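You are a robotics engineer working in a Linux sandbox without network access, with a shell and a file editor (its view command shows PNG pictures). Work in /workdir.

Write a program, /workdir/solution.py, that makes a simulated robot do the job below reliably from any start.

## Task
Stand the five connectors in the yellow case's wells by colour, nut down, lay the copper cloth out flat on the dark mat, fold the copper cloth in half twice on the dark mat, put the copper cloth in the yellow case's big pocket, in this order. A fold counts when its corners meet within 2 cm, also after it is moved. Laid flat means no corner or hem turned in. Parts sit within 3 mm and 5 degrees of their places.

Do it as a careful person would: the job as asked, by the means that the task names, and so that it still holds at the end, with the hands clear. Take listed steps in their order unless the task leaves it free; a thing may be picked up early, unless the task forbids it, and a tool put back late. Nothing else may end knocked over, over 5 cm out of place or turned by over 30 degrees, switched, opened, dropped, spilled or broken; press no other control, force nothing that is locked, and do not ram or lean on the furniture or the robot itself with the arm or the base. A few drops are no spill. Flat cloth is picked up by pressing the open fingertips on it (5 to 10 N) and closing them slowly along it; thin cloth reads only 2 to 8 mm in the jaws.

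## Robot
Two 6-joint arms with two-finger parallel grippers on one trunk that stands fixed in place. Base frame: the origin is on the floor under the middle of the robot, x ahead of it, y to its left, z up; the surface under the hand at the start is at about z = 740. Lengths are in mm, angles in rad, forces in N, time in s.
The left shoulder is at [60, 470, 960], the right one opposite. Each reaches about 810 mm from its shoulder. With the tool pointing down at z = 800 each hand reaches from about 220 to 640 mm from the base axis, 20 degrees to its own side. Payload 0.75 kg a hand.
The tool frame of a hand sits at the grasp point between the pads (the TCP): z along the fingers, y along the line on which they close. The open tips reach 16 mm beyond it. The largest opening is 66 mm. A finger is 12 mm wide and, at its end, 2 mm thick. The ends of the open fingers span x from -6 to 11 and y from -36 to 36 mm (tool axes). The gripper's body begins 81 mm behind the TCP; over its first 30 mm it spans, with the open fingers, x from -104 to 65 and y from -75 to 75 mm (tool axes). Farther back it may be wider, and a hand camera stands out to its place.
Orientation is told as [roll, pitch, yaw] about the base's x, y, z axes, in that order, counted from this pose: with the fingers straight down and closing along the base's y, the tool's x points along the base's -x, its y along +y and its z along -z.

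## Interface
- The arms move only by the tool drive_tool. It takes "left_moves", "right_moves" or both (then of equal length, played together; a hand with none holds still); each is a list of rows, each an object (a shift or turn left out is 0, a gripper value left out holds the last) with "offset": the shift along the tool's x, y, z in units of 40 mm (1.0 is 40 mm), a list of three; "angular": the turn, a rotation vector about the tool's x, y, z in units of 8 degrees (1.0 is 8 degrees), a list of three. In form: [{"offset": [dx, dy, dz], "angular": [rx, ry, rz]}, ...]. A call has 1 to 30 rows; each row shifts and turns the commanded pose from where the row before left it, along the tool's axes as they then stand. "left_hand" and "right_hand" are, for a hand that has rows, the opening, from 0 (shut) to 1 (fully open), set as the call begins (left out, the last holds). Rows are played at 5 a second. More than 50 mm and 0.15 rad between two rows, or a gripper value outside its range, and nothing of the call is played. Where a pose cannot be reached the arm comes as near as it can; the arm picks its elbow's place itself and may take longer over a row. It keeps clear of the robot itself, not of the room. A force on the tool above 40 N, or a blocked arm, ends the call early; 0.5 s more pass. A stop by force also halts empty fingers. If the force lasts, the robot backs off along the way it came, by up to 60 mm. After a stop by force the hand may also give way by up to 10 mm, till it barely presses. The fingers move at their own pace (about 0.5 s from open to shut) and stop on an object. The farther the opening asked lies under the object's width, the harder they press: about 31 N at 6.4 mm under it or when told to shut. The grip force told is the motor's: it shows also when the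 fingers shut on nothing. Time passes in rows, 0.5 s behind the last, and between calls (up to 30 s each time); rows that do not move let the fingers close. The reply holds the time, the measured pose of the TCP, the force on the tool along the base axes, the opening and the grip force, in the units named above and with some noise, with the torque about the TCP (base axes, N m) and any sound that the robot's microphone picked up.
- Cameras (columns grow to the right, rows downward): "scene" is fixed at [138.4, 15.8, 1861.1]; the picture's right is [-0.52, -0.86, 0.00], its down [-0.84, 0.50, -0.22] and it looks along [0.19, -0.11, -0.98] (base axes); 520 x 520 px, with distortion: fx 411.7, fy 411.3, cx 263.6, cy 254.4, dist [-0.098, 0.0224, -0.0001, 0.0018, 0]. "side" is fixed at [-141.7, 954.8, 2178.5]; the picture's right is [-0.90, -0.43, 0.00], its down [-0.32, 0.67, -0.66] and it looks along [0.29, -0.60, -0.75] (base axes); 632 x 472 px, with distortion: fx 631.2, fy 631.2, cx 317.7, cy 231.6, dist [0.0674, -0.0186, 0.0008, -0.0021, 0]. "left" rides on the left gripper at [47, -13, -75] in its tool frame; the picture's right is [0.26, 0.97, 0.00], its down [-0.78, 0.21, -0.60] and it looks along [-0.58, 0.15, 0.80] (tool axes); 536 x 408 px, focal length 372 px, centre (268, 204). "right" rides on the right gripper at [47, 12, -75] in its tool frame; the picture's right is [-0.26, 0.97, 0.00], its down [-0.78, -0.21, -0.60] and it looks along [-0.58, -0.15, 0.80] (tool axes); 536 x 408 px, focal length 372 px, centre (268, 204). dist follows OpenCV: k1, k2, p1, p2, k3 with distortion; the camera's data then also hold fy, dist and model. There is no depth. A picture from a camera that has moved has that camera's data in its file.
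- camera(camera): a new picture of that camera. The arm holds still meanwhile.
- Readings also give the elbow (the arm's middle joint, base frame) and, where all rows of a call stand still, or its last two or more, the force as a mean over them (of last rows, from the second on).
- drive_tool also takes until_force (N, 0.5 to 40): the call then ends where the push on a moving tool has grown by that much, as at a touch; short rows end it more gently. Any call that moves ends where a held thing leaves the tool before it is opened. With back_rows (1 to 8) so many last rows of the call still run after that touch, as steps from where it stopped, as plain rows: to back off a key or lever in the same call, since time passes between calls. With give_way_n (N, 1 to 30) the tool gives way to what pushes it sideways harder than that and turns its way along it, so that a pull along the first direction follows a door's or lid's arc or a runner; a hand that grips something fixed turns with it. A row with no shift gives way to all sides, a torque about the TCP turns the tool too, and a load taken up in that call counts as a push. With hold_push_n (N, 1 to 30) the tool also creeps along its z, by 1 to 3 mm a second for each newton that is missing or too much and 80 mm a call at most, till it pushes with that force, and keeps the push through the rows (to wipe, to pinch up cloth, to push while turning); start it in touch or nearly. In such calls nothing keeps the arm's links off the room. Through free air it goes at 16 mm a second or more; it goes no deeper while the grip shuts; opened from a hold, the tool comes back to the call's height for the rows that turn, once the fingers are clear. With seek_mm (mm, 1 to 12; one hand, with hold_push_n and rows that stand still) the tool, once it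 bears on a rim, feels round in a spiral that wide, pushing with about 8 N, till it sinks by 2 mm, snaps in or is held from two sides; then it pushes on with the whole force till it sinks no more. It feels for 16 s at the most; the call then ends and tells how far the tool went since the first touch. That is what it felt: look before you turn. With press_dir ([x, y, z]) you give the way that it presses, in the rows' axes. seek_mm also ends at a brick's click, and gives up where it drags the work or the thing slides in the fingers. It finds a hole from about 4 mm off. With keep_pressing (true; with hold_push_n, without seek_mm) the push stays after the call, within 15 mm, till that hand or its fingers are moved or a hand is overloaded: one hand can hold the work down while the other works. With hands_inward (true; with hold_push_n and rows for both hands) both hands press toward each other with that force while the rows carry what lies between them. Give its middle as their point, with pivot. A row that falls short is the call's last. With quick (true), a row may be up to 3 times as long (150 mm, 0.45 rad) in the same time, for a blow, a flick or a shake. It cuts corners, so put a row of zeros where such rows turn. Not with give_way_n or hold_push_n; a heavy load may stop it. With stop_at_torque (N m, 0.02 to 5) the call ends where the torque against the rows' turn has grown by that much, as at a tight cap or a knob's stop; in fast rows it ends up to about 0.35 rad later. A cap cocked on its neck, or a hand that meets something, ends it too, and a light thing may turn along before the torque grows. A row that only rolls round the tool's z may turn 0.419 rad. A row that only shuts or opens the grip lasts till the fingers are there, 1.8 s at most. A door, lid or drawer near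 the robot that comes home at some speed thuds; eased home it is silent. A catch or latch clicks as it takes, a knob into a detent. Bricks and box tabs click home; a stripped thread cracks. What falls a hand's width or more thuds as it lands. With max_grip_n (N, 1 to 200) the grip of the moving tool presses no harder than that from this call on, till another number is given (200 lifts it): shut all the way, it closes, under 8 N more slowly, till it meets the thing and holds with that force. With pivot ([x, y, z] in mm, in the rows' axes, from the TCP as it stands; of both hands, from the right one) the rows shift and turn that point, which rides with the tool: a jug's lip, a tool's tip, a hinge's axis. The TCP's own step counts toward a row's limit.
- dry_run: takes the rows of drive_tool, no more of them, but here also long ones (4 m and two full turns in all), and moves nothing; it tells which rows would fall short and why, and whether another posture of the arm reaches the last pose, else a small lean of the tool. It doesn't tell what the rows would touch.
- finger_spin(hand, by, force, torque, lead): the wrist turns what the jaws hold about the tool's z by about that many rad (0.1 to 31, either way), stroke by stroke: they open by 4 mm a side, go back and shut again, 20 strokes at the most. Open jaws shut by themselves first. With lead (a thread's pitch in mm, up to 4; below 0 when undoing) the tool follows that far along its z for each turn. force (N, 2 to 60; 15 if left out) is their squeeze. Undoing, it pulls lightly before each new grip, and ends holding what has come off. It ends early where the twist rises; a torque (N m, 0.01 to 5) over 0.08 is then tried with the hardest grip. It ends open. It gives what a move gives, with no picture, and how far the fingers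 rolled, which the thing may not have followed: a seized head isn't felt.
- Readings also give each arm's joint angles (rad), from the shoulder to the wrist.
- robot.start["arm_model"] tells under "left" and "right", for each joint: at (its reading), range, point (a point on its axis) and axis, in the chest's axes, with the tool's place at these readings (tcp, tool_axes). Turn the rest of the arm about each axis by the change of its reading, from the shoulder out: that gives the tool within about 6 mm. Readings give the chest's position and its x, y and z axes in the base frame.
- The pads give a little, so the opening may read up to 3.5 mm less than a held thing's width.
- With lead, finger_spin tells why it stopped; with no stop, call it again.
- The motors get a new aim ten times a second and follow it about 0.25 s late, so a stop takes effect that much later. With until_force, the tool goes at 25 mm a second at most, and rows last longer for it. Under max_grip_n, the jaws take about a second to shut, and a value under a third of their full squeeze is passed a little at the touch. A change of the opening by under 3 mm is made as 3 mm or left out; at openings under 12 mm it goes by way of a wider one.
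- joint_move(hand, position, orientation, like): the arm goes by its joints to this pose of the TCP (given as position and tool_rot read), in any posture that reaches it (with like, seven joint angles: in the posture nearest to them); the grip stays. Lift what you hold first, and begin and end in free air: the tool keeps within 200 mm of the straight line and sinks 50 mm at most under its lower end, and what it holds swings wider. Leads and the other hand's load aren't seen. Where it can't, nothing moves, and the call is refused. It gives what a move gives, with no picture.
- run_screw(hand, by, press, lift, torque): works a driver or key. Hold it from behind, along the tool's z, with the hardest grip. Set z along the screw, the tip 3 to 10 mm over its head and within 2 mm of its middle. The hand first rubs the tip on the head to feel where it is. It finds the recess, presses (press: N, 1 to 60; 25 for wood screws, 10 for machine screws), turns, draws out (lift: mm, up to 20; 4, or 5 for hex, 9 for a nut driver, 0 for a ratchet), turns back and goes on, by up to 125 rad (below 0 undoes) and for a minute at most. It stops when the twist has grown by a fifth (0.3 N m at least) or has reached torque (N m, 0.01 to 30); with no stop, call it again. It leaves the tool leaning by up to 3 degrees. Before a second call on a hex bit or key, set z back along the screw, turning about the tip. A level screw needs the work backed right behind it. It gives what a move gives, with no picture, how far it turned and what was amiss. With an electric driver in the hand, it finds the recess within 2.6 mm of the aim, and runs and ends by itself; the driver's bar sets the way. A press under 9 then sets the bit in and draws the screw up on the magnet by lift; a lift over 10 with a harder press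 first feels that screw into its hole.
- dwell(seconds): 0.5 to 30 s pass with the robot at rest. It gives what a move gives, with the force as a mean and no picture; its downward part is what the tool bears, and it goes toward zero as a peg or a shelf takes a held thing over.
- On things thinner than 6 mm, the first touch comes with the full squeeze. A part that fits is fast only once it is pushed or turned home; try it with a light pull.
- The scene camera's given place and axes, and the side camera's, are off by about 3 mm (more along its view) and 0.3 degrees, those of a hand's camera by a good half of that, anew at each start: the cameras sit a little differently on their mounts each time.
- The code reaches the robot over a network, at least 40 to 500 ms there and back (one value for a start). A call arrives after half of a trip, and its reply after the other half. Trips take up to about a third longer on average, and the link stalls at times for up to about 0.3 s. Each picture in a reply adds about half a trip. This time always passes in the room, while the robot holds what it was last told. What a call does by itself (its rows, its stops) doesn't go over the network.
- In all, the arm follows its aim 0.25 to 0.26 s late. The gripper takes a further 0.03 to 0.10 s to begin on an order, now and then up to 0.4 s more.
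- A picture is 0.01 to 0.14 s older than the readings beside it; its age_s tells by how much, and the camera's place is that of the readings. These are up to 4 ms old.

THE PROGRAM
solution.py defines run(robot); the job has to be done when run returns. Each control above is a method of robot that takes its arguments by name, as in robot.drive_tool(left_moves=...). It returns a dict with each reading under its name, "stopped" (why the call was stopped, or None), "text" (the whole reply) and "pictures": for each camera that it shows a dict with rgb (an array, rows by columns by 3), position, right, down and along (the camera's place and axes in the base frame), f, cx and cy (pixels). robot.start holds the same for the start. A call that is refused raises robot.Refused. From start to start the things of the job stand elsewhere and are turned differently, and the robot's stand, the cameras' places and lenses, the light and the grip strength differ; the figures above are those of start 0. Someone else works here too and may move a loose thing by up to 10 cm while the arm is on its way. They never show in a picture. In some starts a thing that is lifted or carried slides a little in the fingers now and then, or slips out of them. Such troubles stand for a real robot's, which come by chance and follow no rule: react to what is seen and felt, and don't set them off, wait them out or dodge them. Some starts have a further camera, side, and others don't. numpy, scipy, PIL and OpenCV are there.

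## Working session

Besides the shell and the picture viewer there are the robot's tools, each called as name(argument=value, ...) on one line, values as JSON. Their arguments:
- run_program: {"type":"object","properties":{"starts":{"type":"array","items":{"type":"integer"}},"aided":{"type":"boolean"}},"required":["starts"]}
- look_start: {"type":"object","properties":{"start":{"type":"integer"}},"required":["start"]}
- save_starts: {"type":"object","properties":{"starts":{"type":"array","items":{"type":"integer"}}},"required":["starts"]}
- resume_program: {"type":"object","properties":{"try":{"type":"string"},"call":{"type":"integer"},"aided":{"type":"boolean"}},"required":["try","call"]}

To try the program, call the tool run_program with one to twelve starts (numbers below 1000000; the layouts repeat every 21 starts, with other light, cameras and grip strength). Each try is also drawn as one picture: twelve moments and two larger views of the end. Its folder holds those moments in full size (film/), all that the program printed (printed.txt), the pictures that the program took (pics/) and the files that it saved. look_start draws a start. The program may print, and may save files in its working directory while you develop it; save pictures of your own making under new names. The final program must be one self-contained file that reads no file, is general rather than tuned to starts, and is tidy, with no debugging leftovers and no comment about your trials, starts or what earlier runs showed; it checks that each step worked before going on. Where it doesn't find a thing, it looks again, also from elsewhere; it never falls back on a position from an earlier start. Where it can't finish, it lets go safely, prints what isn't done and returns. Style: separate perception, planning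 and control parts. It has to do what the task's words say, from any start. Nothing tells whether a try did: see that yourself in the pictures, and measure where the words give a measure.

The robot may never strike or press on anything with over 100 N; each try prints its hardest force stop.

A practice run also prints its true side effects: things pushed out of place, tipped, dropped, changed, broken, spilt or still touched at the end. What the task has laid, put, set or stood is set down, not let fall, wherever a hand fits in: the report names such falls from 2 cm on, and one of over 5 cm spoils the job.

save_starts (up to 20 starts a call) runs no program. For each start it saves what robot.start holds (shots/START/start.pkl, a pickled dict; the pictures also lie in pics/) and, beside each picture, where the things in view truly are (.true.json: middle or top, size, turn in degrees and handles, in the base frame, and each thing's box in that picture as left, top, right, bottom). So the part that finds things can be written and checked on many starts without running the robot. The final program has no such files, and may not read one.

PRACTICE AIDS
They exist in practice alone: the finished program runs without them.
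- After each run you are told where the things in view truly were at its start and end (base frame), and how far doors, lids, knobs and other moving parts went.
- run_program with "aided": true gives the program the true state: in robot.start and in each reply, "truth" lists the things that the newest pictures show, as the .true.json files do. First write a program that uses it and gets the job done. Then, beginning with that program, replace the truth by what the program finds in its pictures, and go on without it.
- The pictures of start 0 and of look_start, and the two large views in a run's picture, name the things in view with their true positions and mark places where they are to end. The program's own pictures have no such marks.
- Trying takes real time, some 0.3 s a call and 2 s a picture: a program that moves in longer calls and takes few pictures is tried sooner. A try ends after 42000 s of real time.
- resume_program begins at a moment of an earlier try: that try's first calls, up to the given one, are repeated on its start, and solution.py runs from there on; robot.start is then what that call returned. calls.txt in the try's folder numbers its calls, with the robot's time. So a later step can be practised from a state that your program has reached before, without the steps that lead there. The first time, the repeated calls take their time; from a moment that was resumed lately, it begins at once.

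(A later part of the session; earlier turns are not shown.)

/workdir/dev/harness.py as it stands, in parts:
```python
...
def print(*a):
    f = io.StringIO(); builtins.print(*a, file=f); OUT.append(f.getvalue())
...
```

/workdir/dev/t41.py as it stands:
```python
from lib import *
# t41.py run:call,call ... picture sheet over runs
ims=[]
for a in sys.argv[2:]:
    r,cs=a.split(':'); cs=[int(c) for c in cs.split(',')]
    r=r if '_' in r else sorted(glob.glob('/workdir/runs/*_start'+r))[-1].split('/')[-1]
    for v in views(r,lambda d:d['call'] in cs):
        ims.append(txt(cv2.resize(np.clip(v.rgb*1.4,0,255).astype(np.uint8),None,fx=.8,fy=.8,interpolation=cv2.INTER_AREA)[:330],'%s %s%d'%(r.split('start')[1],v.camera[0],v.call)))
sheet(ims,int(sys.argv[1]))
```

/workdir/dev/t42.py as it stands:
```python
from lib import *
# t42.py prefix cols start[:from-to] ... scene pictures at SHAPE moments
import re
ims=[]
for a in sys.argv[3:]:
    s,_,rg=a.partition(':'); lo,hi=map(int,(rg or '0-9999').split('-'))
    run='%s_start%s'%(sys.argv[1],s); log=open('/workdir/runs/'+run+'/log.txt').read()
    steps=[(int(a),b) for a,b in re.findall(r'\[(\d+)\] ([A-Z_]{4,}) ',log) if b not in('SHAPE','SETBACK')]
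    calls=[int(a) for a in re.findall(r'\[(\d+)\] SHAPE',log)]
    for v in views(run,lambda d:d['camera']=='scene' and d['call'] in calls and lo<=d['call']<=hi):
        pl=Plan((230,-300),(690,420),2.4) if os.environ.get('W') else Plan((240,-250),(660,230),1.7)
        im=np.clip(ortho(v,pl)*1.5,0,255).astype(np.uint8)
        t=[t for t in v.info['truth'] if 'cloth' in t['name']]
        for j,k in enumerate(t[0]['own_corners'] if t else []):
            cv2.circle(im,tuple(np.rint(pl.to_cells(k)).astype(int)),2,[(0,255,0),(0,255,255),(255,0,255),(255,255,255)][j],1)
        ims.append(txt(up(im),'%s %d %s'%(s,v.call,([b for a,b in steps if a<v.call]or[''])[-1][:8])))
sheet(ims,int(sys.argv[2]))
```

```bash
cd /workdir/dev; W=1 python3 t42.py 056 6 37:0-110 44:0-200 40:0-140 45:0-110 46:0-110 | tail -1; python3 -c "
import cv2; print(cv2.imread('/workdir/pics/a.png').shape)"; for s in 37 44 40 46; do echo == $s; head -34 ../runs/056_start$s/log.txt | grep -vE "touch|gaps" | cut -c1-150; done
```

```text
(776, 1812, 3)
== 37
mat [477.49 -83.01  -0.  ] case [ 481.41 -428.09   -0.  ]
[40] SHAPE 0.188/0.19 true [[520,312,750],[436,271,741],[339,178,741],[493,280,748]]
[40] OPEN_OUT t=84 
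   located l[-1,0] rise 0
   located l[7,-4] rise 0
   located l[9,-5] rise 0
   took {l:Tip([354,165],-174,f3)}
[86] DRAW_OUT t=154 [427,257] -1
[89] SHAPE 0.351/0.36 true [[378,71,746],[308,111,748],[358,380,770],[328,230,746]]
  [90] text: ['right hand out of reach, approached as far as the arm can: row 21 (row 21: joint 2 at its end (1 is at the shoulder); short by 21.0 mm 
   located r[2,1] rise 3
  [102] text: ['right hand out of reach, approached as far as the arm can: row 4 (row 4: joint 2 at its end (1 is at the shoulder); short by 0.0 mm an
   took {r:Tip([377,70],-77,f3)}
[103] LAY_TRIANGLE t=189 {l:-1 r:1}
[112] SHAPE 0.330/0.34 true [[551,-135,773],[391,-70,756],[548,173,772],[486,6,754]]
   [112] SETBACK no second corner shows
[115] SHAPE 0.336/0.34 true [[555,-141,749],[391,-70,756],[548,173,772],[486,6,754]]
[115] OPEN_OUT t=222 
   located l[-1,2] rise 4
   took {l:Tip([357,-68],-153,f6)}
[129] DRAW_OUT t=246 [472,8] -1
[133] SHAPE 0.345/0.35 true [[395,296,741],[398,326,741],[314,111,760],[247,47,744]]
   located r[2,-4] rise 0
== 44
mat [430.36 -33.1   -0.  ] case [ 434.68 -378.14   -0.  ]
[40] SHAPE 0.213/0.23 true [[458,384,741],[398,311,741],[334,197,741],[466,361,741]]
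[40] OPEN_OUT t=69 
   located l[1,0] rise 0
   took {l:Tip([338,195],-158,f2)}
[56] DRAW_OUT t=89 [406,278] -1
[60] SHAPE 0.276/0.28 true [[396,-40,756],[349,79,758],[337,382,781],[326,104,743]]
   located r[2,2] rise 0
   took {r:Tip([407,-41],-81,f33)}
[74] LAY_TRIANGLE t=121 {l:-1 r:1}
[83] SHAPE 0.451/0.45 true [[542,-158,762],[368,23,743],[568,228,753],[349,25,773]]
   located l[-1,6] rise 17
   took {l:Tip([346,16],-169,f12)}
[97] LAY_BY_EDGE t=159 {l:Tip([346,16],-169,f12) r:Tip([545,-192],-90,f0)} 1
[108] SHAPE 0.495/0.5 true [[297,-138,743],[305,140,743],[600,172,749],[287,153,770]]
[108] OPEN_OUT t=189 
   located l[3,-2] rise 0
   took {l:Tip([293,-142],-97,f28)}
[122] DRAW_OUT t=207 [388,66] -1
[126] SHAPE 0.344/0.35 true [[337,377,765],[248,122,772],[285,-44,745],[272,116,743]]
   located r[-4,-2] rise 0
   took {r:Tip([287,-43],-107,f26)}
[141] LAY_TRIANGLE t=240 {l:-1 r:1}
[150] SHAPE 0.481/0.47 true [[531,259,760],[347,27,774],[544,-162,778],[334,28,743]]
== 40
mat [431.22 -32.24   0.  ] case [ 436.91 -377.19    0.  ]
[40] SHAPE 0.178/0.18 true [[437,315,753],[353,275,741],[264,173,743],[426,274,741]]
[40] OPEN_OUT t=80 
   located l[2,0] rise 0
   located l[1,1] rise 0
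   located l[0,1] rise 0
   [89] SETBACK the fingers get no hold on the cloth
[92] SHAPE 0.175/0.19 true [[440,305,752],[353,275,741],[267,176,743],[422,265,741]]
[92] OPEN_OUT t=157 
   located l[3,1] rise 0
   took {l:Tip([268,174],-177,f4)}
[106] DRAW_OUT t=179 [351,247] -1
[109] SHAPE 0.383/0.38 true [[373,-4,743],[259,107,743],[345,382,771],[354,105,761]]
   located r[5,1] rise 0
   took {r:Tip([374,-5],-70,f13)}
[124] LAY_TRIANGLE t=216 {l:-1 r:1}
[133] SHAPE 0.319/0.32 true [[542,-145,776],[420,-36,745],[545,223,770],[395,34,743]]
   [133] SETBACK no second corner shows
[136] SHAPE 0.319/0.32 true [[544,-149,749],[419,-36,745],[544,223,770],[395,34,743]]
[136] FETCH t=243 
[154] SHAPE 0.210/0.21 true [[399,113,743],[407,110,743],[316,248,748],[429,164,743]]
[154] OPEN_OUT t=293 
== 46
mat [480.35 -33.49  -0.  ] case [ 485.18 -378.37    0.  ]
[40] SHAPE 0.226/0.24 true [[503,358,750],[448,287,741],[364,184,741],[534,336,741]]
[40] OPEN_OUT t=70 
   located l[2,3] rise 0
   took {l:Tip([366,180],-171,f6)}
[54] DRAW_OUT t=88 [450,255] -1
[58] SHAPE 0.369/0.41 true [[237,32,648],[337,88,754],[357,381,771],[420,117,743]]
   located r[4,4] rise 0
  [76] text: ['right hand out of reach, approached as far as the arm can: row 2 (row 2: joint 2 at its end (1 is at the shoulder); short by 7.0 mm and
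   located r[1,10] rise 0
   took {r:Tip([240,52],-110,f10)}
[89] LAY_TRIANGLE t=141 {l:-1 r:1}
[98] SHAPE 0.569/0.54 true [[447,-152,743],[424,-60,747],[587,185,768],[335,57,748]]
   located l[-1,-6] rise 1
   took {l:Tip([355,87],148,f42)}
[113] LAY_BY_EDGE t=185 {l:Tip([355,87],148,f42) r:Tip([545,-156],-90,f0)} 1
[124] SHAPE 0.719/0.7 true [[272,-128,742],[437,-172,743],[539,125,743],[267,138,745]]
      frame [[247,-148],[467,-196],[549,119],[264,164]] [226,325,288,312] ['Tip([295,-6],-167,f43)', 'Tip([275,136],110,f29)', 'Tip([253,-123],-92,f25
[124] LAY_AGAIN t=220 
   located l[0,0] rise 0 r[-6,3] rise 10
   took {l:Tip([539,121],37,f4) r:Tip([446,-184],-52,f14)}
[142] LAY_BY_EDGE t=240 {l:Tip([539,121],37,f4) r:Tip([446,-184],-52,f14)} -1
[153] SHAPE 0.939/0.91 true [[582,-165,745],[306,-137,744],[284,139,773],[584,155,743]]
      frame [[288,-167],[583,-169],[595,152],[298,163]] [295,321,297,330] ['Tip([585,146],33,f10)']
```

View /workdir/pics/a.png

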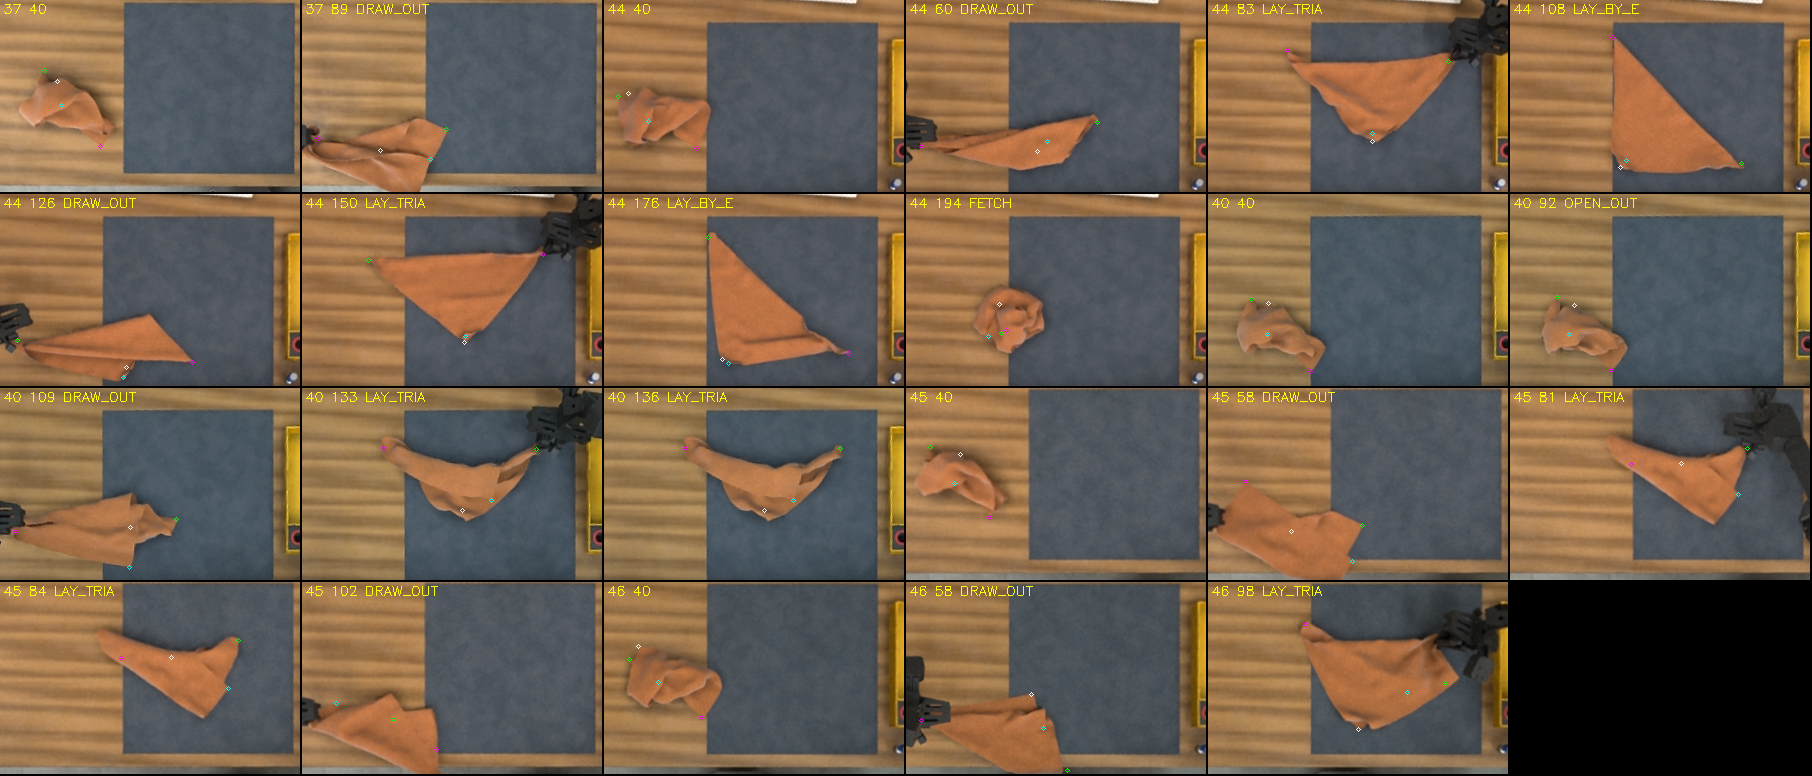

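```bash
cd /workdir; for s in 37 40 45; do echo == $s; head -22 runs/056_start$s/log.txt | grep -E "touch|gaps|located|took" | cut -c1-150; done; echo; cat runs/056_*/log.txt | grep -E "touch (38|46|56)" | awk '{print $3}' | sort | uniq -c;  cat runs/055_*/log.txt | grep -E "touch (38|46|56)" | awk '{print $3}' | sort | uniq -c; grep -A7 "SHAPE 0.451\|SHAPE 0.481" runs/056_start44/log.txt | cut -c1-140; cd dev; python3 t41.py 4 37:44,46,50,59 40:44,46,50,59 44:87,89,93
```

```text
== 37
   located l[-1,0] rise 0
   [52] touch 38 l miss[3,-3,2] at[353,174] yaw -85 lean 2
   [54] gaps [0.0] at ['[368,175,1][2,0]'] 
   located l[7,-4] rise 0
   [68] touch 46 l miss[2,-3,2] at[363,170] yaw -85 lean 2
   [70] gaps [0.0] at ['[382,169,1][1,0]'] 
   located l[9,-5] rise 0
   [84] touch 56 l miss[2,-2,1] at[376,166] yaw -85 lean 2
   [86] gaps [3.5] at ['[403,162,1][2,0]'] 
   took {l:Tip([354,165],-174,f3)}
   located r[2,1] rise 3
   [101] touch 38 r miss[2,3,0] at[382,85] yaw 13 lean 19
   [103] gaps [1.5] at ['[381,95,3][19,7]'] 
   took {r:Tip([377,70],-77,f3)}
== 40
   located l[2,0] rise 0
   [52] touch 38 l miss[1,-3,2] at[279,169] yaw -87 lean 2
   [54] gaps [0.2] at ['[295,171,3][1,0]'] 
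   located l[1,1] rise 0
   [68] touch 46 l miss[1,-3,3] at[284,170] yaw -87 lean 2
   [70] gaps [0.0] at ['[306,171,4][1,0]'] 
   located l[0,1] rise 0
   [85] touch 56 l miss[-1,0,4] at[287,174] yaw -87 lean 2
   [87] gaps [0.0] at ['[311,175,4][1,1]'] 
   located l[3,1] rise 0
   [104] touch 38 l miss[0,-1,0] at[280,174] yaw -87 lean 2
   [106] gaps [1.6] at ['[300,177,1][1,0]'] 
   took {l:Tip([268,174],-177,f4)}
   located r[5,1] rise 0
== 45
   located l[0,1] rise 0
   [52] touch 38 l miss[0,-3,3] at[395,214] yaw -94 lean 2
   [54] gaps [9.2] at ['[413,211,2][2,0]'] 
   took {l:Tip([383,217],175,f2)}
   located r[-6,12] rise 30
   [70] touch 38 r miss[1,2,-4] at[360,53] yaw 11 lean 5
   [72] gaps [1.6] at ['[359,64,-3][5,3]'] 
   took {r:Tip([352,60],-79,f5)}
   located l[-1,-3] rise 0
   [96] touch 38 l miss[0,-3,1] at[375,-82] yaw -73 lean 12

    102 38
     10 46
      2 56
     94 38
      3 46
      1 56
[83] SHAPE 0.451/0.45 true [[542,-158,762],[368,23,743],[568,228,753],[349,25,773]]
   located l[-1,6] rise 17
   [95] touch 38 l miss[0,-2,0] at[351,14] yaw -79 lean 2
   [97] gaps [3.1] at ['[363,14,1][1,0]'] 
   took {l:Tip([346,16],-169,f12)}
[97] LAY_BY_EDGE t=159 {l:Tip([346,16],-169,f12) r:Tip([545,-192],-90,f0)} 1
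[108] SHAPE 0.495/0.5 true [[297,-138,743],[305,140,743],[600,172,749],[287,153,770]]
[108] OPEN_OUT t=189 
--
[150] SHAPE 0.481/0.47 true [[531,259,760],[347,27,774],[544,-162,778],[334,28,743]]
   located l[1,3] rise 0
   [163] touch 38 l miss[0,-1,-1] at[346,28] yaw -84 lean 2
   [165] gaps [2.4] at ['[360,29,0][1,0]'] 
   took {l:Tip([334,28],-174,f10)}
[165] LAY_BY_EDGE t=279 {l:Tip([334,28],-174,f10) r:Tip([545,-191],-90,f0)} 1
[176] SHAPE 0.471/0.46 true [[586,167,761],[282,121,775],[307,-167,767],[293,134,743]]
[176] FETCH t=309 
```

```bash
cd /workdir; ls; wc -l src/*.py; ls dev old; ls runs | tail -15
```

```text
dev
mont.py
old
pics
runs
shots
solution.py
src
start0
sum.py
sum.txt
   269 src/10_geometry.py
   395 src/20_vision.py
   186 src/30_connectors.py
   184 src/35_cloth.py
   179 src/40_planning.py
   139 src/50_control.py
    98 src/60_survey.py
   271 src/70_seating.py
   454 src/80_cloth.py
    71 src/90_packing.py
  2246 total
dev:
base0.py
build.py
c2.py
c3.py
c4.py
c5.py
c6.py
c7.py
common.py
e1.py
e10.py
e11.py
e12.py
e13.py
e14.py
e15.py
e16.py
e17.py
e18.py
e19.py
e2.py
e20.py
e3.py
e30.py
e31.py
e32.py
e33.py
e34.py
e4.py
e40.py
e41.py
e5.py
e6.py
e7.py
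e8.py
e9.py
fake.py
fits.pkl
harness.py
lib.py
lint.py
old2_35_cloth.py
old2_80_cloth.py
old_80_cloth.py
res.sh
src_v1
t1.py
t10.py
t11.py
t12.py
t13.py
t14.py
t15.py
t16.py
t17.py
t18.py
t19.py
t2.py
t20.py
t21.py
t22.py
t23.py
t24.py
t25.py
t26.py
t27.py
t28.py
t29.py
t3.py
t30.py
t31.py
t32.py
t33.py
t34.py
t35.py
t36.py
t37.py
t38.py
t39.py
t4.py
t40.py
t41.py
t42.py
t43.py
t44.py
t5.py
t6.py
t7.py
t8.py
t9.py
tile.py
u.py
vis0.py
x1.py
x2.py
x3.py
x4.py
x5.py

old:
src_051
src_055
055_start33
055_start34
055_start35
056_start36
056_start37
056_start38
056_start39
056_start40
056_start41
056_start42
056_start43
056_start44
056_start45
056_start46
056_start47
```

```bash
cd /workdir; cat src/80_cloth.py
```

```text
# ======================================================================================
# Control: the cloth
# ======================================================================================

SIDE = {"left": 1, "right": -1}
SLOW_GRIP, FIRM_GRIP = 7.8, 25.0
SLOW_JAW_STEP = 1.65
SAME_FACE, OTHER_FACE = 1, -1


class Pinch:
    """A way to pinch up an edge: the inner finger stands on cloth of that bulk, the outer one sweeps the mat.

    depth is how far the middle between the open fingers lies inside the edge.
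    """

    def __init__(self, gap, depth, push, bulk=0.0, most_tilt=0.0):
        self.gap, self.depth, self.push, self.bulk, self.most_tilt = gap, depth, push, bulk, most_tilt

    def tilt(self, gap):
        """The tilt that keeps the outer finger down at that opening."""
        return min(np.arcsin(min(1.0, self.bulk / max(gap, 1.0))), self.most_tilt) + 1.5 * DEG

    def sweep(self, gap, outer, count):
        """Rows that keep the inner fingertip still while the fingers close. outer: the sign of the way outward."""
        def about_inner(opening):
            return frame(np.eye(3), (0, -outer * opening / 2, TIP))

        frames = [np.eye(4)]
        for k in range(1, count + 1):
            opening = max(0.0, gap - 2 * SLOW_JAW_STEP * k)
            roll = twist(np.r_[outer * (self.tilt(opening) - self.tilt(gap)), 0, 0, 0, 0, 0])
            frames.append(about_inner(gap + 6) @ roll @ np.linalg.inv(about_inner(opening)))
        return [twist_of(np.linalg.inv(a) @ b) for a, b in zip(frames, frames[1:])]


# Pinches that are tried one after another till one holds.
ONE_LAYER = [Pinch(38, 12, 5), Pinch(46, 16, 5), Pinch(56, 21, 6)]
TWO_LAYERS = [Pinch(44, 8, 7, 4.0, 0.4), Pinch(52, 11, 8, 4.0, 0.4)]
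FOUR_LAYERS = [Pinch(48, 11, 6, 6.5, 0.33), Pinch(60, 18, 7, 6.5, 0.33)]
RIDGES = [(42, 7), (46, 8.5)]


def in_reach(poses):
    if any(p is None for p in poses.values()):
        raise Setback("the cloth is out of reach")
    return poses


class Hold:
    """How a hand holds a tip: its yaw and lean at the pinch, the way to its outer finger,
    and where on the flat cloth the fingertips are, counted from the tip."""

    SLIP = 3.5

    def __init__(self, p, gap, tip):
        self.yaw, self.lean = p[3], p[4:]
        self.outer = left_of(way(p[3])) * np.sign(left_of(way(p[3])) @ tip.outward)
        self.skew = wrap(heading(self.outer) - heading(tip.outward))
        offset = moved(frame_of(p), TIP * UP)[:2] - (gap / 2 - self.SLIP) * self.outer - tip.xy
        self.depth, self.aside = -offset @ tip.outward, offset @ left_of(tip.outward)

    def place(self, tip, face):
        """Where the fingertips are when the held tip lies there with that face up."""
        return tip.xy - self.depth * tip.outward + face * self.aside * left_of(tip.outward)

    def turn(self, outward, face):
        """The turn of the hand after which the held tip lies that way with that face up."""
        return wrap(heading(face * turned(outward, face * self.skew)) - heading(self.outer))


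class Handling:
    """Takes, carries and lays the cloth."""

    # The fingers let go low and tilted outward: a tip that was bent upright would stay raised.
    LAY_TILT, LAY_HEIGHT = 0.6, 17.0

    def __init__(self, job):
        self.job, self.rig, self.arms = job, job.rig, job.rig.arms
        self.held = {}

    def shape(self):
        return self.job.first_seen(Shape.seen_in, "cloth", [hand for hand in HANDS if hand not in self.held])

    def floor(self, hand, xy=None):
        """The height at which this hand meets what lies under the cloth."""
        z = MAT_Z if xy is None else support_z(xy, self.job.mat, self.job.case)
        return z + self.job.touch[HANDS.index(hand)]

    def holds(self, hand):
        return 0.9 < self.rig.gap(hand) < 20

    def tips(self, hand):
        return moved(self.rig.tool(hand), TIP * UP)

    def move(self, stations, **options):
        """Leads the hands through stations (hand: pose)."""
        stopped = self.rig.glide({hand: [station[hand] for station in stations] for hand in stations[0]}, **options)
        if stopped and stopped != OUT_OF_REACH:
            raise Setback(stopped)

    def carry(self, stations, **options):
        self.move(stations, **options)
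        if not all(self.holds(hand) for hand in stations[0]):
            raise Setback("the cloth has left the fingers")

    def hover(self, poses):
        """Brings the open hands to these poses from above."""
        over = {hand: self.arms[hand].reaching(p[:2], 870, p[3], p[4:]) for hand, p in poses.items()}
        near = all(norm(self.rig.pose(hand)[:2] - p[:2]) < 75 for hand, p in poses.items())
        self.move([over] * (not near) + [poses], pace=25 if near else 45, gaps=dict.fromkeys(poses, FULL_GAP), rest=1)

    def pinch_poses(self, spots, pinch):
        return in_reach({hand: pinch_pose(self.arms[hand], tip.flat(), self.floor(hand, tip.xy) + pinch.bulk / 2,
                                          pinch.depth, pinch.tilt(pinch.gap)) for hand, tip in spots.items()})

    def locate(self, spots, poses):
        """Looks at each tip from two places over its pinch."""
        views = {hand: [] for hand in spots}
        for inward in (50, 0):
            self.hover({hand: backed(poses[hand], 50) - np.r_[inward * tip.outward + 14 * way(poses[hand][3]), 0, 0, 0, 0]
                        for hand, tip in spots.items()})
            for hand in spots:
                views[hand].append(self.rig.look(hand))
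        found = {hand: tip_in_space(*views[hand], tip, self.floor(hand, tip.xy), 32) for hand, tip in spots.items()}
        if None in found.values():
            raise Setback("a corner is not where it was")
        return found

    def take(self, spots, pinches=ONE_LAYER, aimed=True):
        """Pinches a tip with each hand; if aimed, where the hand's camera shows it."""
        spots, waiting = dict(spots), list(spots)
        for pinch in pinches:
            if aimed:
                seeking = {hand: spots[hand] for hand in waiting}
                spots.update(self.locate(seeking, self.pinch_poses(seeking, pinch)))
            poses = self.pinch_poses({hand: spots[hand] for hand in waiting}, pinch)
            self.hover({hand: backed(p, 42) for hand, p in poses.items()})
            self.rig.descend(poses, [30, 20], backed)
            for hand in waiting if aimed else []:
                seen = tip_near(self.rig.look(hand), spots[hand], self.floor(hand, spots[hand].xy), 10) or spots[hand]
                poses[hand][:2] += seen.xy - spots[hand].xy
                spots[hand] = seen
            self.touch_down(poses, pinch.gap, pinch.push)
            self.held.update({hand: Hold(self.rig.pose(hand), pinch.gap, spots[hand].flat()) for hand in waiting})
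            self.shut(waiting, pinch.push, pinch)
            waiting = self.empty_handed(waiting)
            if not waiting:
                return spots
        raise Setback("the fingers get no hold on the cloth")

    def ridge_poses(self, spots):
        return in_reach({hand: ridge_pose(self.arms[hand], spot, self.floor(hand, spot.xy)) for hand, spot in spots.items()})

    def take_ridges(self, spots):
        """Pinches a ridge of the upper layer with each hand, with as much cloth from either side."""
        waiting = list(spots)
        for gap, push in RIDGES:
            poses = self.ridge_poses({hand: spots[hand] for hand in waiting})
            self.rig.descend(poses, [30, 20], backed)
            self.touch_down(poses, gap, push)
            self.held.update({hand: Hold(self.rig.pose(hand), gap, spots[hand]) for hand in waiting})
            self.shut(waiting, push)
            waiting = self.empty_handed(waiting)
            if not waiting:
                return
        raise Setback("the fingers get no hold on the cloth")

    def empty_handed(self, hands):
        """Opens and lifts those of the hands that have shut on nothing. Gives them."""
        empty = [hand for hand in hands if not self.holds(hand)]
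        if empty:
            self.rig.still(empty, 1, gaps=dict.fromkeys(empty, 20))
            self.move([self.lift_off(empty, 40)])
        return empty

    def touch_down(self, poses, gap, push):
        """Presses the open fingertips down at these poses."""
        rig = self.rig
        for height in (12, 10, 9):
            rig.descend(poses, [height], gaps=dict.fromkeys(poses, gap))
            if all(norm(rig.pose(hand)[:2] - p[:2]) < 2.5 for hand, p in poses.items()):
                break
        rig.descend(poses, [3, -2])
        for _ in range(3):
            rig.still(poses, 4, hold_push_n=push)
            heights = {hand: rig.pose(hand)[2] - p[2] for hand, p in poses.items()}
            if max(heights.values()) < 6:
                break
        for hand, height in heights.items():
            self.job.touch[HANDS.index(hand)] += 0.3 * np.clip(height, -3, 3)

    def shut(self, hands, push, pinch=None):
        """Closes slowly; with the hands at rest, or moving as a pinch at an edge calls for."""
        count = int(max(self.rig.gap(hand) for hand in hands) / 2 / SLOW_JAW_STEP) + 4
        rows = dict.fromkeys(hands, [np.zeros(6)] * count)
        for hand in hands if pinch else []:
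            outer = np.sign(self.rig.tool(hand)[:2, 1] @ self.held[hand].outer)
            rows[hand] = pinch.sweep(self.rig.gap(hand), outer, count)
        shut = dict.fromkeys(hands, 0)
        self.rig.drive(rows, gaps=shut, hold_push_n=push, max_grip_n=SLOW_GRIP)
        self.rig.still(hands, 2, gaps=shut, hold_push_n=push, max_grip_n=FIRM_GRIP)

    def station(self, places, height, turns, leans=None):
        """Poses with the fingertips that high over the mat, each hand turned from its yaw at the pinch."""
        poses = {}
        for hand, xy in places.items():
            arm = self.arms[hand]
            yaw = np.clip(self.held[hand].yaw + turns[hand], arm.bearing(xy) - 2.3, arm.bearing(xy) + 2.3)
            poses[hand] = arm.reaching(xy, self.floor(hand) + height, yaw, leans[hand] if leans else (0.0, 0.0))
        return poses

    def over(self, targets, face, height, tilt=0.0, shift=(0.0, 0.0)):
        """Poses that have the held tips over their targets, with that face up."""
        return self.station({hand: self.held[hand].place(tip, face) + shift for hand, tip in targets.items()}, height,
                            {hand: self.held[hand].turn(tip.outward, face) for hand, tip in targets.items()},
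                            {hand: -tilt * tip.outward for hand, tip in targets.items()})

    def lift_off(self, hands, height=30):
        return {hand: raised(self.rig.pose(hand), height) for hand in hands}

    def release(self, poses, gap=22):
        """Comes down to the poses, opens and draws the fingers back, so that nothing is taken along."""
        self.rig.descend(poses, [12, 5, 0])
        self.rig.still(poses, 1, gaps=dict.fromkeys(poses, gap))
        away = {hand: withdrawn(p, 40) for hand, p in poses.items()}
        self.move([away, {hand: raised(p, 30) for hand, p in away.items()}], pace=12)
        for hand in poses:
            del self.held[hand]

    def lay_down(self, targets, face):
        self.release(self.over(targets, face, self.LAY_HEIGHT, self.LAY_TILT))

    def let_go(self):
        """Lowers whatever the hands still hold to the mat, and opens them."""
        holding = [hand for hand in self.held if self.holds(hand)]
        places = {hand: self.tips(hand)[:2] for hand in holding}
        if any(self.tips(hand)[2] > MAT_Z + 40 for hand in holding):
            middle = np.mean(list(places.values()), 0)
            shift = np.clip((420, self.job.mat[1] / 2) - middle, -400, 400)
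            turns = dict.fromkeys(holding, 0.0)
            places = {hand: xy + shift for hand, xy in places.items()}
            height = max(self.tips(hand)[2] for hand in holding) - MAT_Z
            self.rig.glide({hand: [self.station({hand: xy}, z, turns)[hand] for z in (max(height, 130), 30)]
                            for hand, xy in places.items()}, pace=20)
        self.rig.still(HANDS, 2, gaps=dict.fromkeys(HANDS, 40))
        self.held = {}


class Spreading(Handling):
    """Lays the cloth out flat."""

    def fetch(self, shape):
        """Takes the cloth by its middle, wherever it is, and lays it in a heap on the left of the mat."""
        spot = shape.core()
        hand = min(HANDS, key=lambda hand: norm(spot - self.arms[hand].shoulder[:2]))
        spots = {hand: Tip(spot, spot - self.arms[hand].shoulder[:2])}
        self.hover({hand: backed(self.ridge_poses(spots)[hand], 60)})
        self.take_ridges(spots)
        heap = np.array([380.0, 30.0 + 90 * (hand == "left")])
        self.carry([self.lift_off([hand]), self.station({hand: spot}, 340, {hand: 0.0}),
                    self.station({hand: heap + (0, 60)}, 340, {hand: 0.0})], pace=25)
        self.release(self.station({hand: heap}, 45, {hand: 0.0}), 40)

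    def open_out(self, shape):
        """From a heap by way of a roll and a triangle, which show the corners one after the other."""
        self.take({"left": best_tip(self.arms["left"], shape)})
        face = min((SAME_FACE, OTHER_FACE), key=lambda face: abs(self.held["left"].yaw + self.held["left"].turn(way(np.pi / 2), face)))
        self.draw_out(shape.middle, face)
        tail = self.shape().farthest((0.0, -1.0))
        self.take({"right": tail})
        corner = self.lay_triangle({"left": face, "right": SAME_FACE})
        shape = self.shape()
        neighbours = [tip for tip in shape.tips() if -55 < norm(tip.xy - corner.xy) - CLOTH_SIDE < 35
                      and tip.xy[0] < corner.xy[0] - 120]
        if not neighbours:
            raise Setback("no second corner shows")
        self.lay_by_edge({**self.take({"left": neighbours[0]}), "right": corner}, SAME_FACE)

    def draw_out(self, start, face):
        """Hangs the cloth from the left hand and draws it out to the left: a corner ends up as its tail."""
        x = max(340, self.job.mat[0] - 125)
        turn_by = self.held["left"].turn(way(np.pi / 2), face)

        def station(xy, height, share=1.0):
            return self.station({"left": xy}, height, {"left": share * turn_by})

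        self.carry([self.lift_off(["left"]), station(start, 250, 0.4), station((x + 20, 180), 475, 0.8),
                    station((x, -75), 470)], pace=30, rest=4)
        self.carry([station((x, y), height) for y, height in ((-55, 390), (95, 250), (300, 60), (385, 30))], pace=24)

    def lay_triangle(self, faces):
        """Lifts the roll by both ends and lays it so that its loose corners point to the robot.

        The right hand keeps its corner. Gives where that lies.
        """
        half = norm(self.tips("left") - self.tips("right")) / 2 - 2
        outwards = {hand: np.array([0.0, SIDE[hand]]) for hand in HANDS}
        ends = {hand: Tip((545, self.job.mat[1] / 2 + 50) + (half + self.held[hand].depth) * outwards[hand], outwards[hand])
                for hand in HANDS}

        def over(shift, height, tilt=0.0):
            return {hand: self.over({hand: ends[hand]}, faces[hand], height, tilt, shift)[hand] for hand in HANDS}

        self.carry([self.lift_off(HANDS), over((-205, 80), 170), over((-250, 0), 290)], pace=24, rest=4)
        self.carry([over((-235, 0), 215), over((-45, 0), 50, 0.3), over((0, 0), 26, 0.5)], pace=20)
        self.lay_down({"left": ends["left"]}, faces["left"])
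        return ends["right"]

    def lay_again(self, shape):
        corners = shape.corners()
        spots = self.take(best_edge(self.arms, zip(corners, corners[1:] + corners[:1]), shape))
        self.lay_by_edge(spots, OTHER_FACE if turns_over(spots, shape) else SAME_FACE)

    def lay_by_edge(self, spots, face):
        """Hangs the cloth from two neighbouring corners and lays it toward the robot, its far hem dragging."""
        middle = cloth_place(self.job.mat)
        targets = {hand: Tip(middle + (-CLOTH_SIDE / 2, SIDE[hand] * CLOTH_SIDE / 2), (-1, SIDE[hand])) for hand in HANDS}

        def over(run, height, tilt=0.0):
            return self.over(targets, face, height, tilt, (run, 0))

        start, first = self.lift_off(HANDS), over(200, 300)
        half_way = {hand: (start[hand] + first[hand]) / 2 for hand in HANDS}
        self.carry([start, half_way, first, over(300, 345)], pace=25, rest=2)
        self.carry([over(run, height) for run, height in ((240, 270), (150, 215), (40, 215), (10, 345))], pace=28)
        farthest = min(370, self.job.mat[0] + MAT_HALF - targets["left"].xy[0] - 18)
        self.carry([over(farthest, 340)], pace=25, rest=4)
        self.carry([over(*step) for step in ((farthest - 35, 285), (235, 262), (130, 190), (32, 80, 0.2), (4, 34, 0.45))], pace=20)
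        self.lay_down(targets, face)

    def iron(self, shape):
        """Strokes all corners flat, and whatever else is turned in."""
        corners = shape.frame()
        dents = [dent.xy + dent.flaw * dent.outward for dent in shape.dents(MOST_DENT)]
        ends = [*corners, *(xy for xy in dents if norm(corners - xy).min() > 45)]
        for hand, other in (HANDS, HANDS[::-1]):
            pin = shape.middle + (0, 72 * SIDE[other])
            self.pin_down(other, pin)
            for end in (xy for xy in ends if SIDE[hand] * (xy[1] - shape.middle[1]) > 0):
                self.stroke(hand, Tip(end, end - pin), 48 + max(0.0, shape.beyond(end)))

    def pin_down(self, hand, xy):
        """Presses the cloth to the mat there with one hand, while the other one makes room."""
        other = HANDS[1 - HANDS.index(hand)]
        pin = self.arms[hand].reaching(xy, self.floor(hand), self.arms[hand].bearing(xy))
        aside = (xy[0] - 60, xy[1] + 260 * SIDE[other])
        waiting = self.arms[other].reaching(aside, self.floor(other) + 70, self.arms[other].bearing(aside))
        lifted = {hand: self.lift_off([hand], 45 * (self.tips(hand)[2] < 850))[hand] for hand in HANDS}
        self.move([lifted, {hand: raised(pin, 50), other: waiting}], pace=40, gaps=dict.fromkeys(HANDS, 8))
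        self.rig.descend({hand: pin}, [25, 10, 0])
        self.rig.still([hand], 4, hold_push_n=8, keep_pressing=True)

    def stroke(self, hand, end, length):
        """Draws the fingertips lightly over the cloth, outward and past that end."""
        arm = self.arms[hand]
        yaw = arm.bearing(end.xy) + wrap(heading(end.outward) - arm.bearing(end.xy), np.pi / 2)
        start, finish = (arm.reaching(end.inside(depth).xy, self.floor(hand) + 1, yaw) for depth in (length, -16))
        self.move([{hand: raised(start, 45)}], pace=35)
        self.rig.descend({hand: start}, [22, 10, 1])
        self.rig.still([hand], 3, hold_push_n=3)
        self.rig.slide(hand, start, finish, 3)
        self.move([self.lift_off([hand], 45)], pace=25)


class Folding(Handling):
    """Folds the flat cloth twice and puts it into the pocket.

    For a fold the hands lift the cloth by the line of the crease, so that its halves hang
    side by side, and lay them down together.
    """

    # The way down: how far the hands are short of their landing, their height, the share of their tilt.
    DRAPE = [(202, 164, 0.0), (182, 140, 0.0), (130, 112, 0.0), (65, 70, 0.3), (15, 30, 0.8), (0, 12, 1.0)]
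    BITE = 10.0
    # The near hand leans back to make room for the far one.
    LEANING_BACK = np.array([0.65, 0.0])

    def find_hems(self, hems, poses):
        """The hems as the hands' cameras show them from over these poses."""
        self.hover({hand: backed(p, 42) for hand, p in poses.items()})
        found = {hand: hem_near(self.rig.look(hand), hem, self.floor(hand)) for hand, hem in hems.items()}
        if None in found.values():
            raise Setback("a hem is not where it was")
        return found

    def drape(self, ends, trailing, tilts, aside=0.0):
        """Lifts the cloth and lays it so that it trails behind the hands, which come in from aside."""
        turns = dict.fromkeys(ends, 0.0)

        def station(places, height, share):
            leans = {hand: self.held[hand].lean + share * np.array(tilts[hand]) for hand in ends}
            return self.station(places, height, turns, leans)

        def over(run, height, share):
            shift = run * trailing + aside * np.clip((run - 130) / 70, 0, 1) * left_of(trailing)
            return station({hand: xy + shift for hand, xy in ends.items()}, height, share)

        hanging, *sinking, landed = (over(*step) for step in self.DRAPE)
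        lifted = station({hand: self.tips(hand)[:2] for hand in ends}, 178, 0.0)
        self.carry([self.lift_off(ends, 25), lifted, hanging], pace=16, rest=3)
        self.carry(sinking, pace=16)
        self.release(landed)

    def take_hems(self, hems):
        """Pinches a ridge that runs in from each hem."""
        found = self.find_hems(hems, self.ridge_poses(hems))
        self.take_ridges({hand: hem.inside(self.BITE) for hand, hem in found.items()})

    def halve(self, shape):
        """The first fold: its crease comes to lie across the mat, away from the robot."""
        right, _, left, _ = side_middles(shape.frame())
        self.take_hems({"left": left, "right": right})
        half = norm(self.tips("left") - self.tips("right")) / 2 + 1
        middle = strip_place(self.job.mat)
        self.drape({hand: middle + (0, SIDE[hand] * half) for hand in HANDS}, way(np.pi), dict.fromkeys(HANDS, (-0.3, 0)))

    def quarter(self, shape):
        """The second fold: its crease comes to lie toward the case.

        The near hand sweeps up both open hems. It holds them across the crease, so the half
        that ends up below has to be longer by a finger's width.
        """
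        _, far, _, near = side_middles(shape.frame())
        hem = {"left": near.shifted(-FINGER_HALF * left_of(near.outward))}
        self.take(self.find_hems(hem, self.pinch_poses(hem, TWO_LAYERS[0])), TWO_LAYERS, aimed=False)
        self.held["left"].lean = self.LEANING_BACK
        self.move([self.station({"left": self.tips("left")[:2]}, 5, {"left": 0.0}, {"left": self.LEANING_BACK})], pace=12)
        self.take_hems({"right": far})
        span = norm(self.tips("left") - self.tips("right")) + 1
        end = packet_place(self.job.case)
        self.drape({"left": end, "right": end + (span, 0)}, way(np.pi / 2), {"left": (0, 0), "right": (0, 0.4)}, end[0] - 352)

    def stow(self, shape):
        """Takes the packet by the middle of its last fold, where no layer can be missed, and tows it into the pocket."""
        self.job.find_landmarks()
        self.take({"right": side_middles(shape.frame())[0]}, FOUR_LAYERS, aimed=False)
        start, entry = self.tips("right")[:2], pocket_entry(self.job.case)
        inward = entry.outward

        def station(xy, height, tilt=0.0):
            return self.station({"right": xy}, height, {"right": self.held["right"].turn(inward, SAME_FACE)},
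                                {"right": -tilt * inward})

        def beyond_wall(run, height, tilt=0.0):
            return station(entry.xy + run * inward + 10 * np.clip(1 - run / 150, 0, 1) * left_of(inward), height, tilt)

        way_left = (entry.xy - start) @ inward
        run_up = [station(start + 0.4 * (entry.xy - start), 45)] * int(way_left > 60)
        over_wall = [beyond_wall(run, height) for run, height in ((-20, 72), (40, 70), (100, 55)) if run > 15 - way_left]
        self.carry([self.lift_off(["right"], 25), *run_up, *over_wall, beyond_wall(172, 28)], pace=12)
        self.release(beyond_wall(182, 16, 0.3), 30)
```

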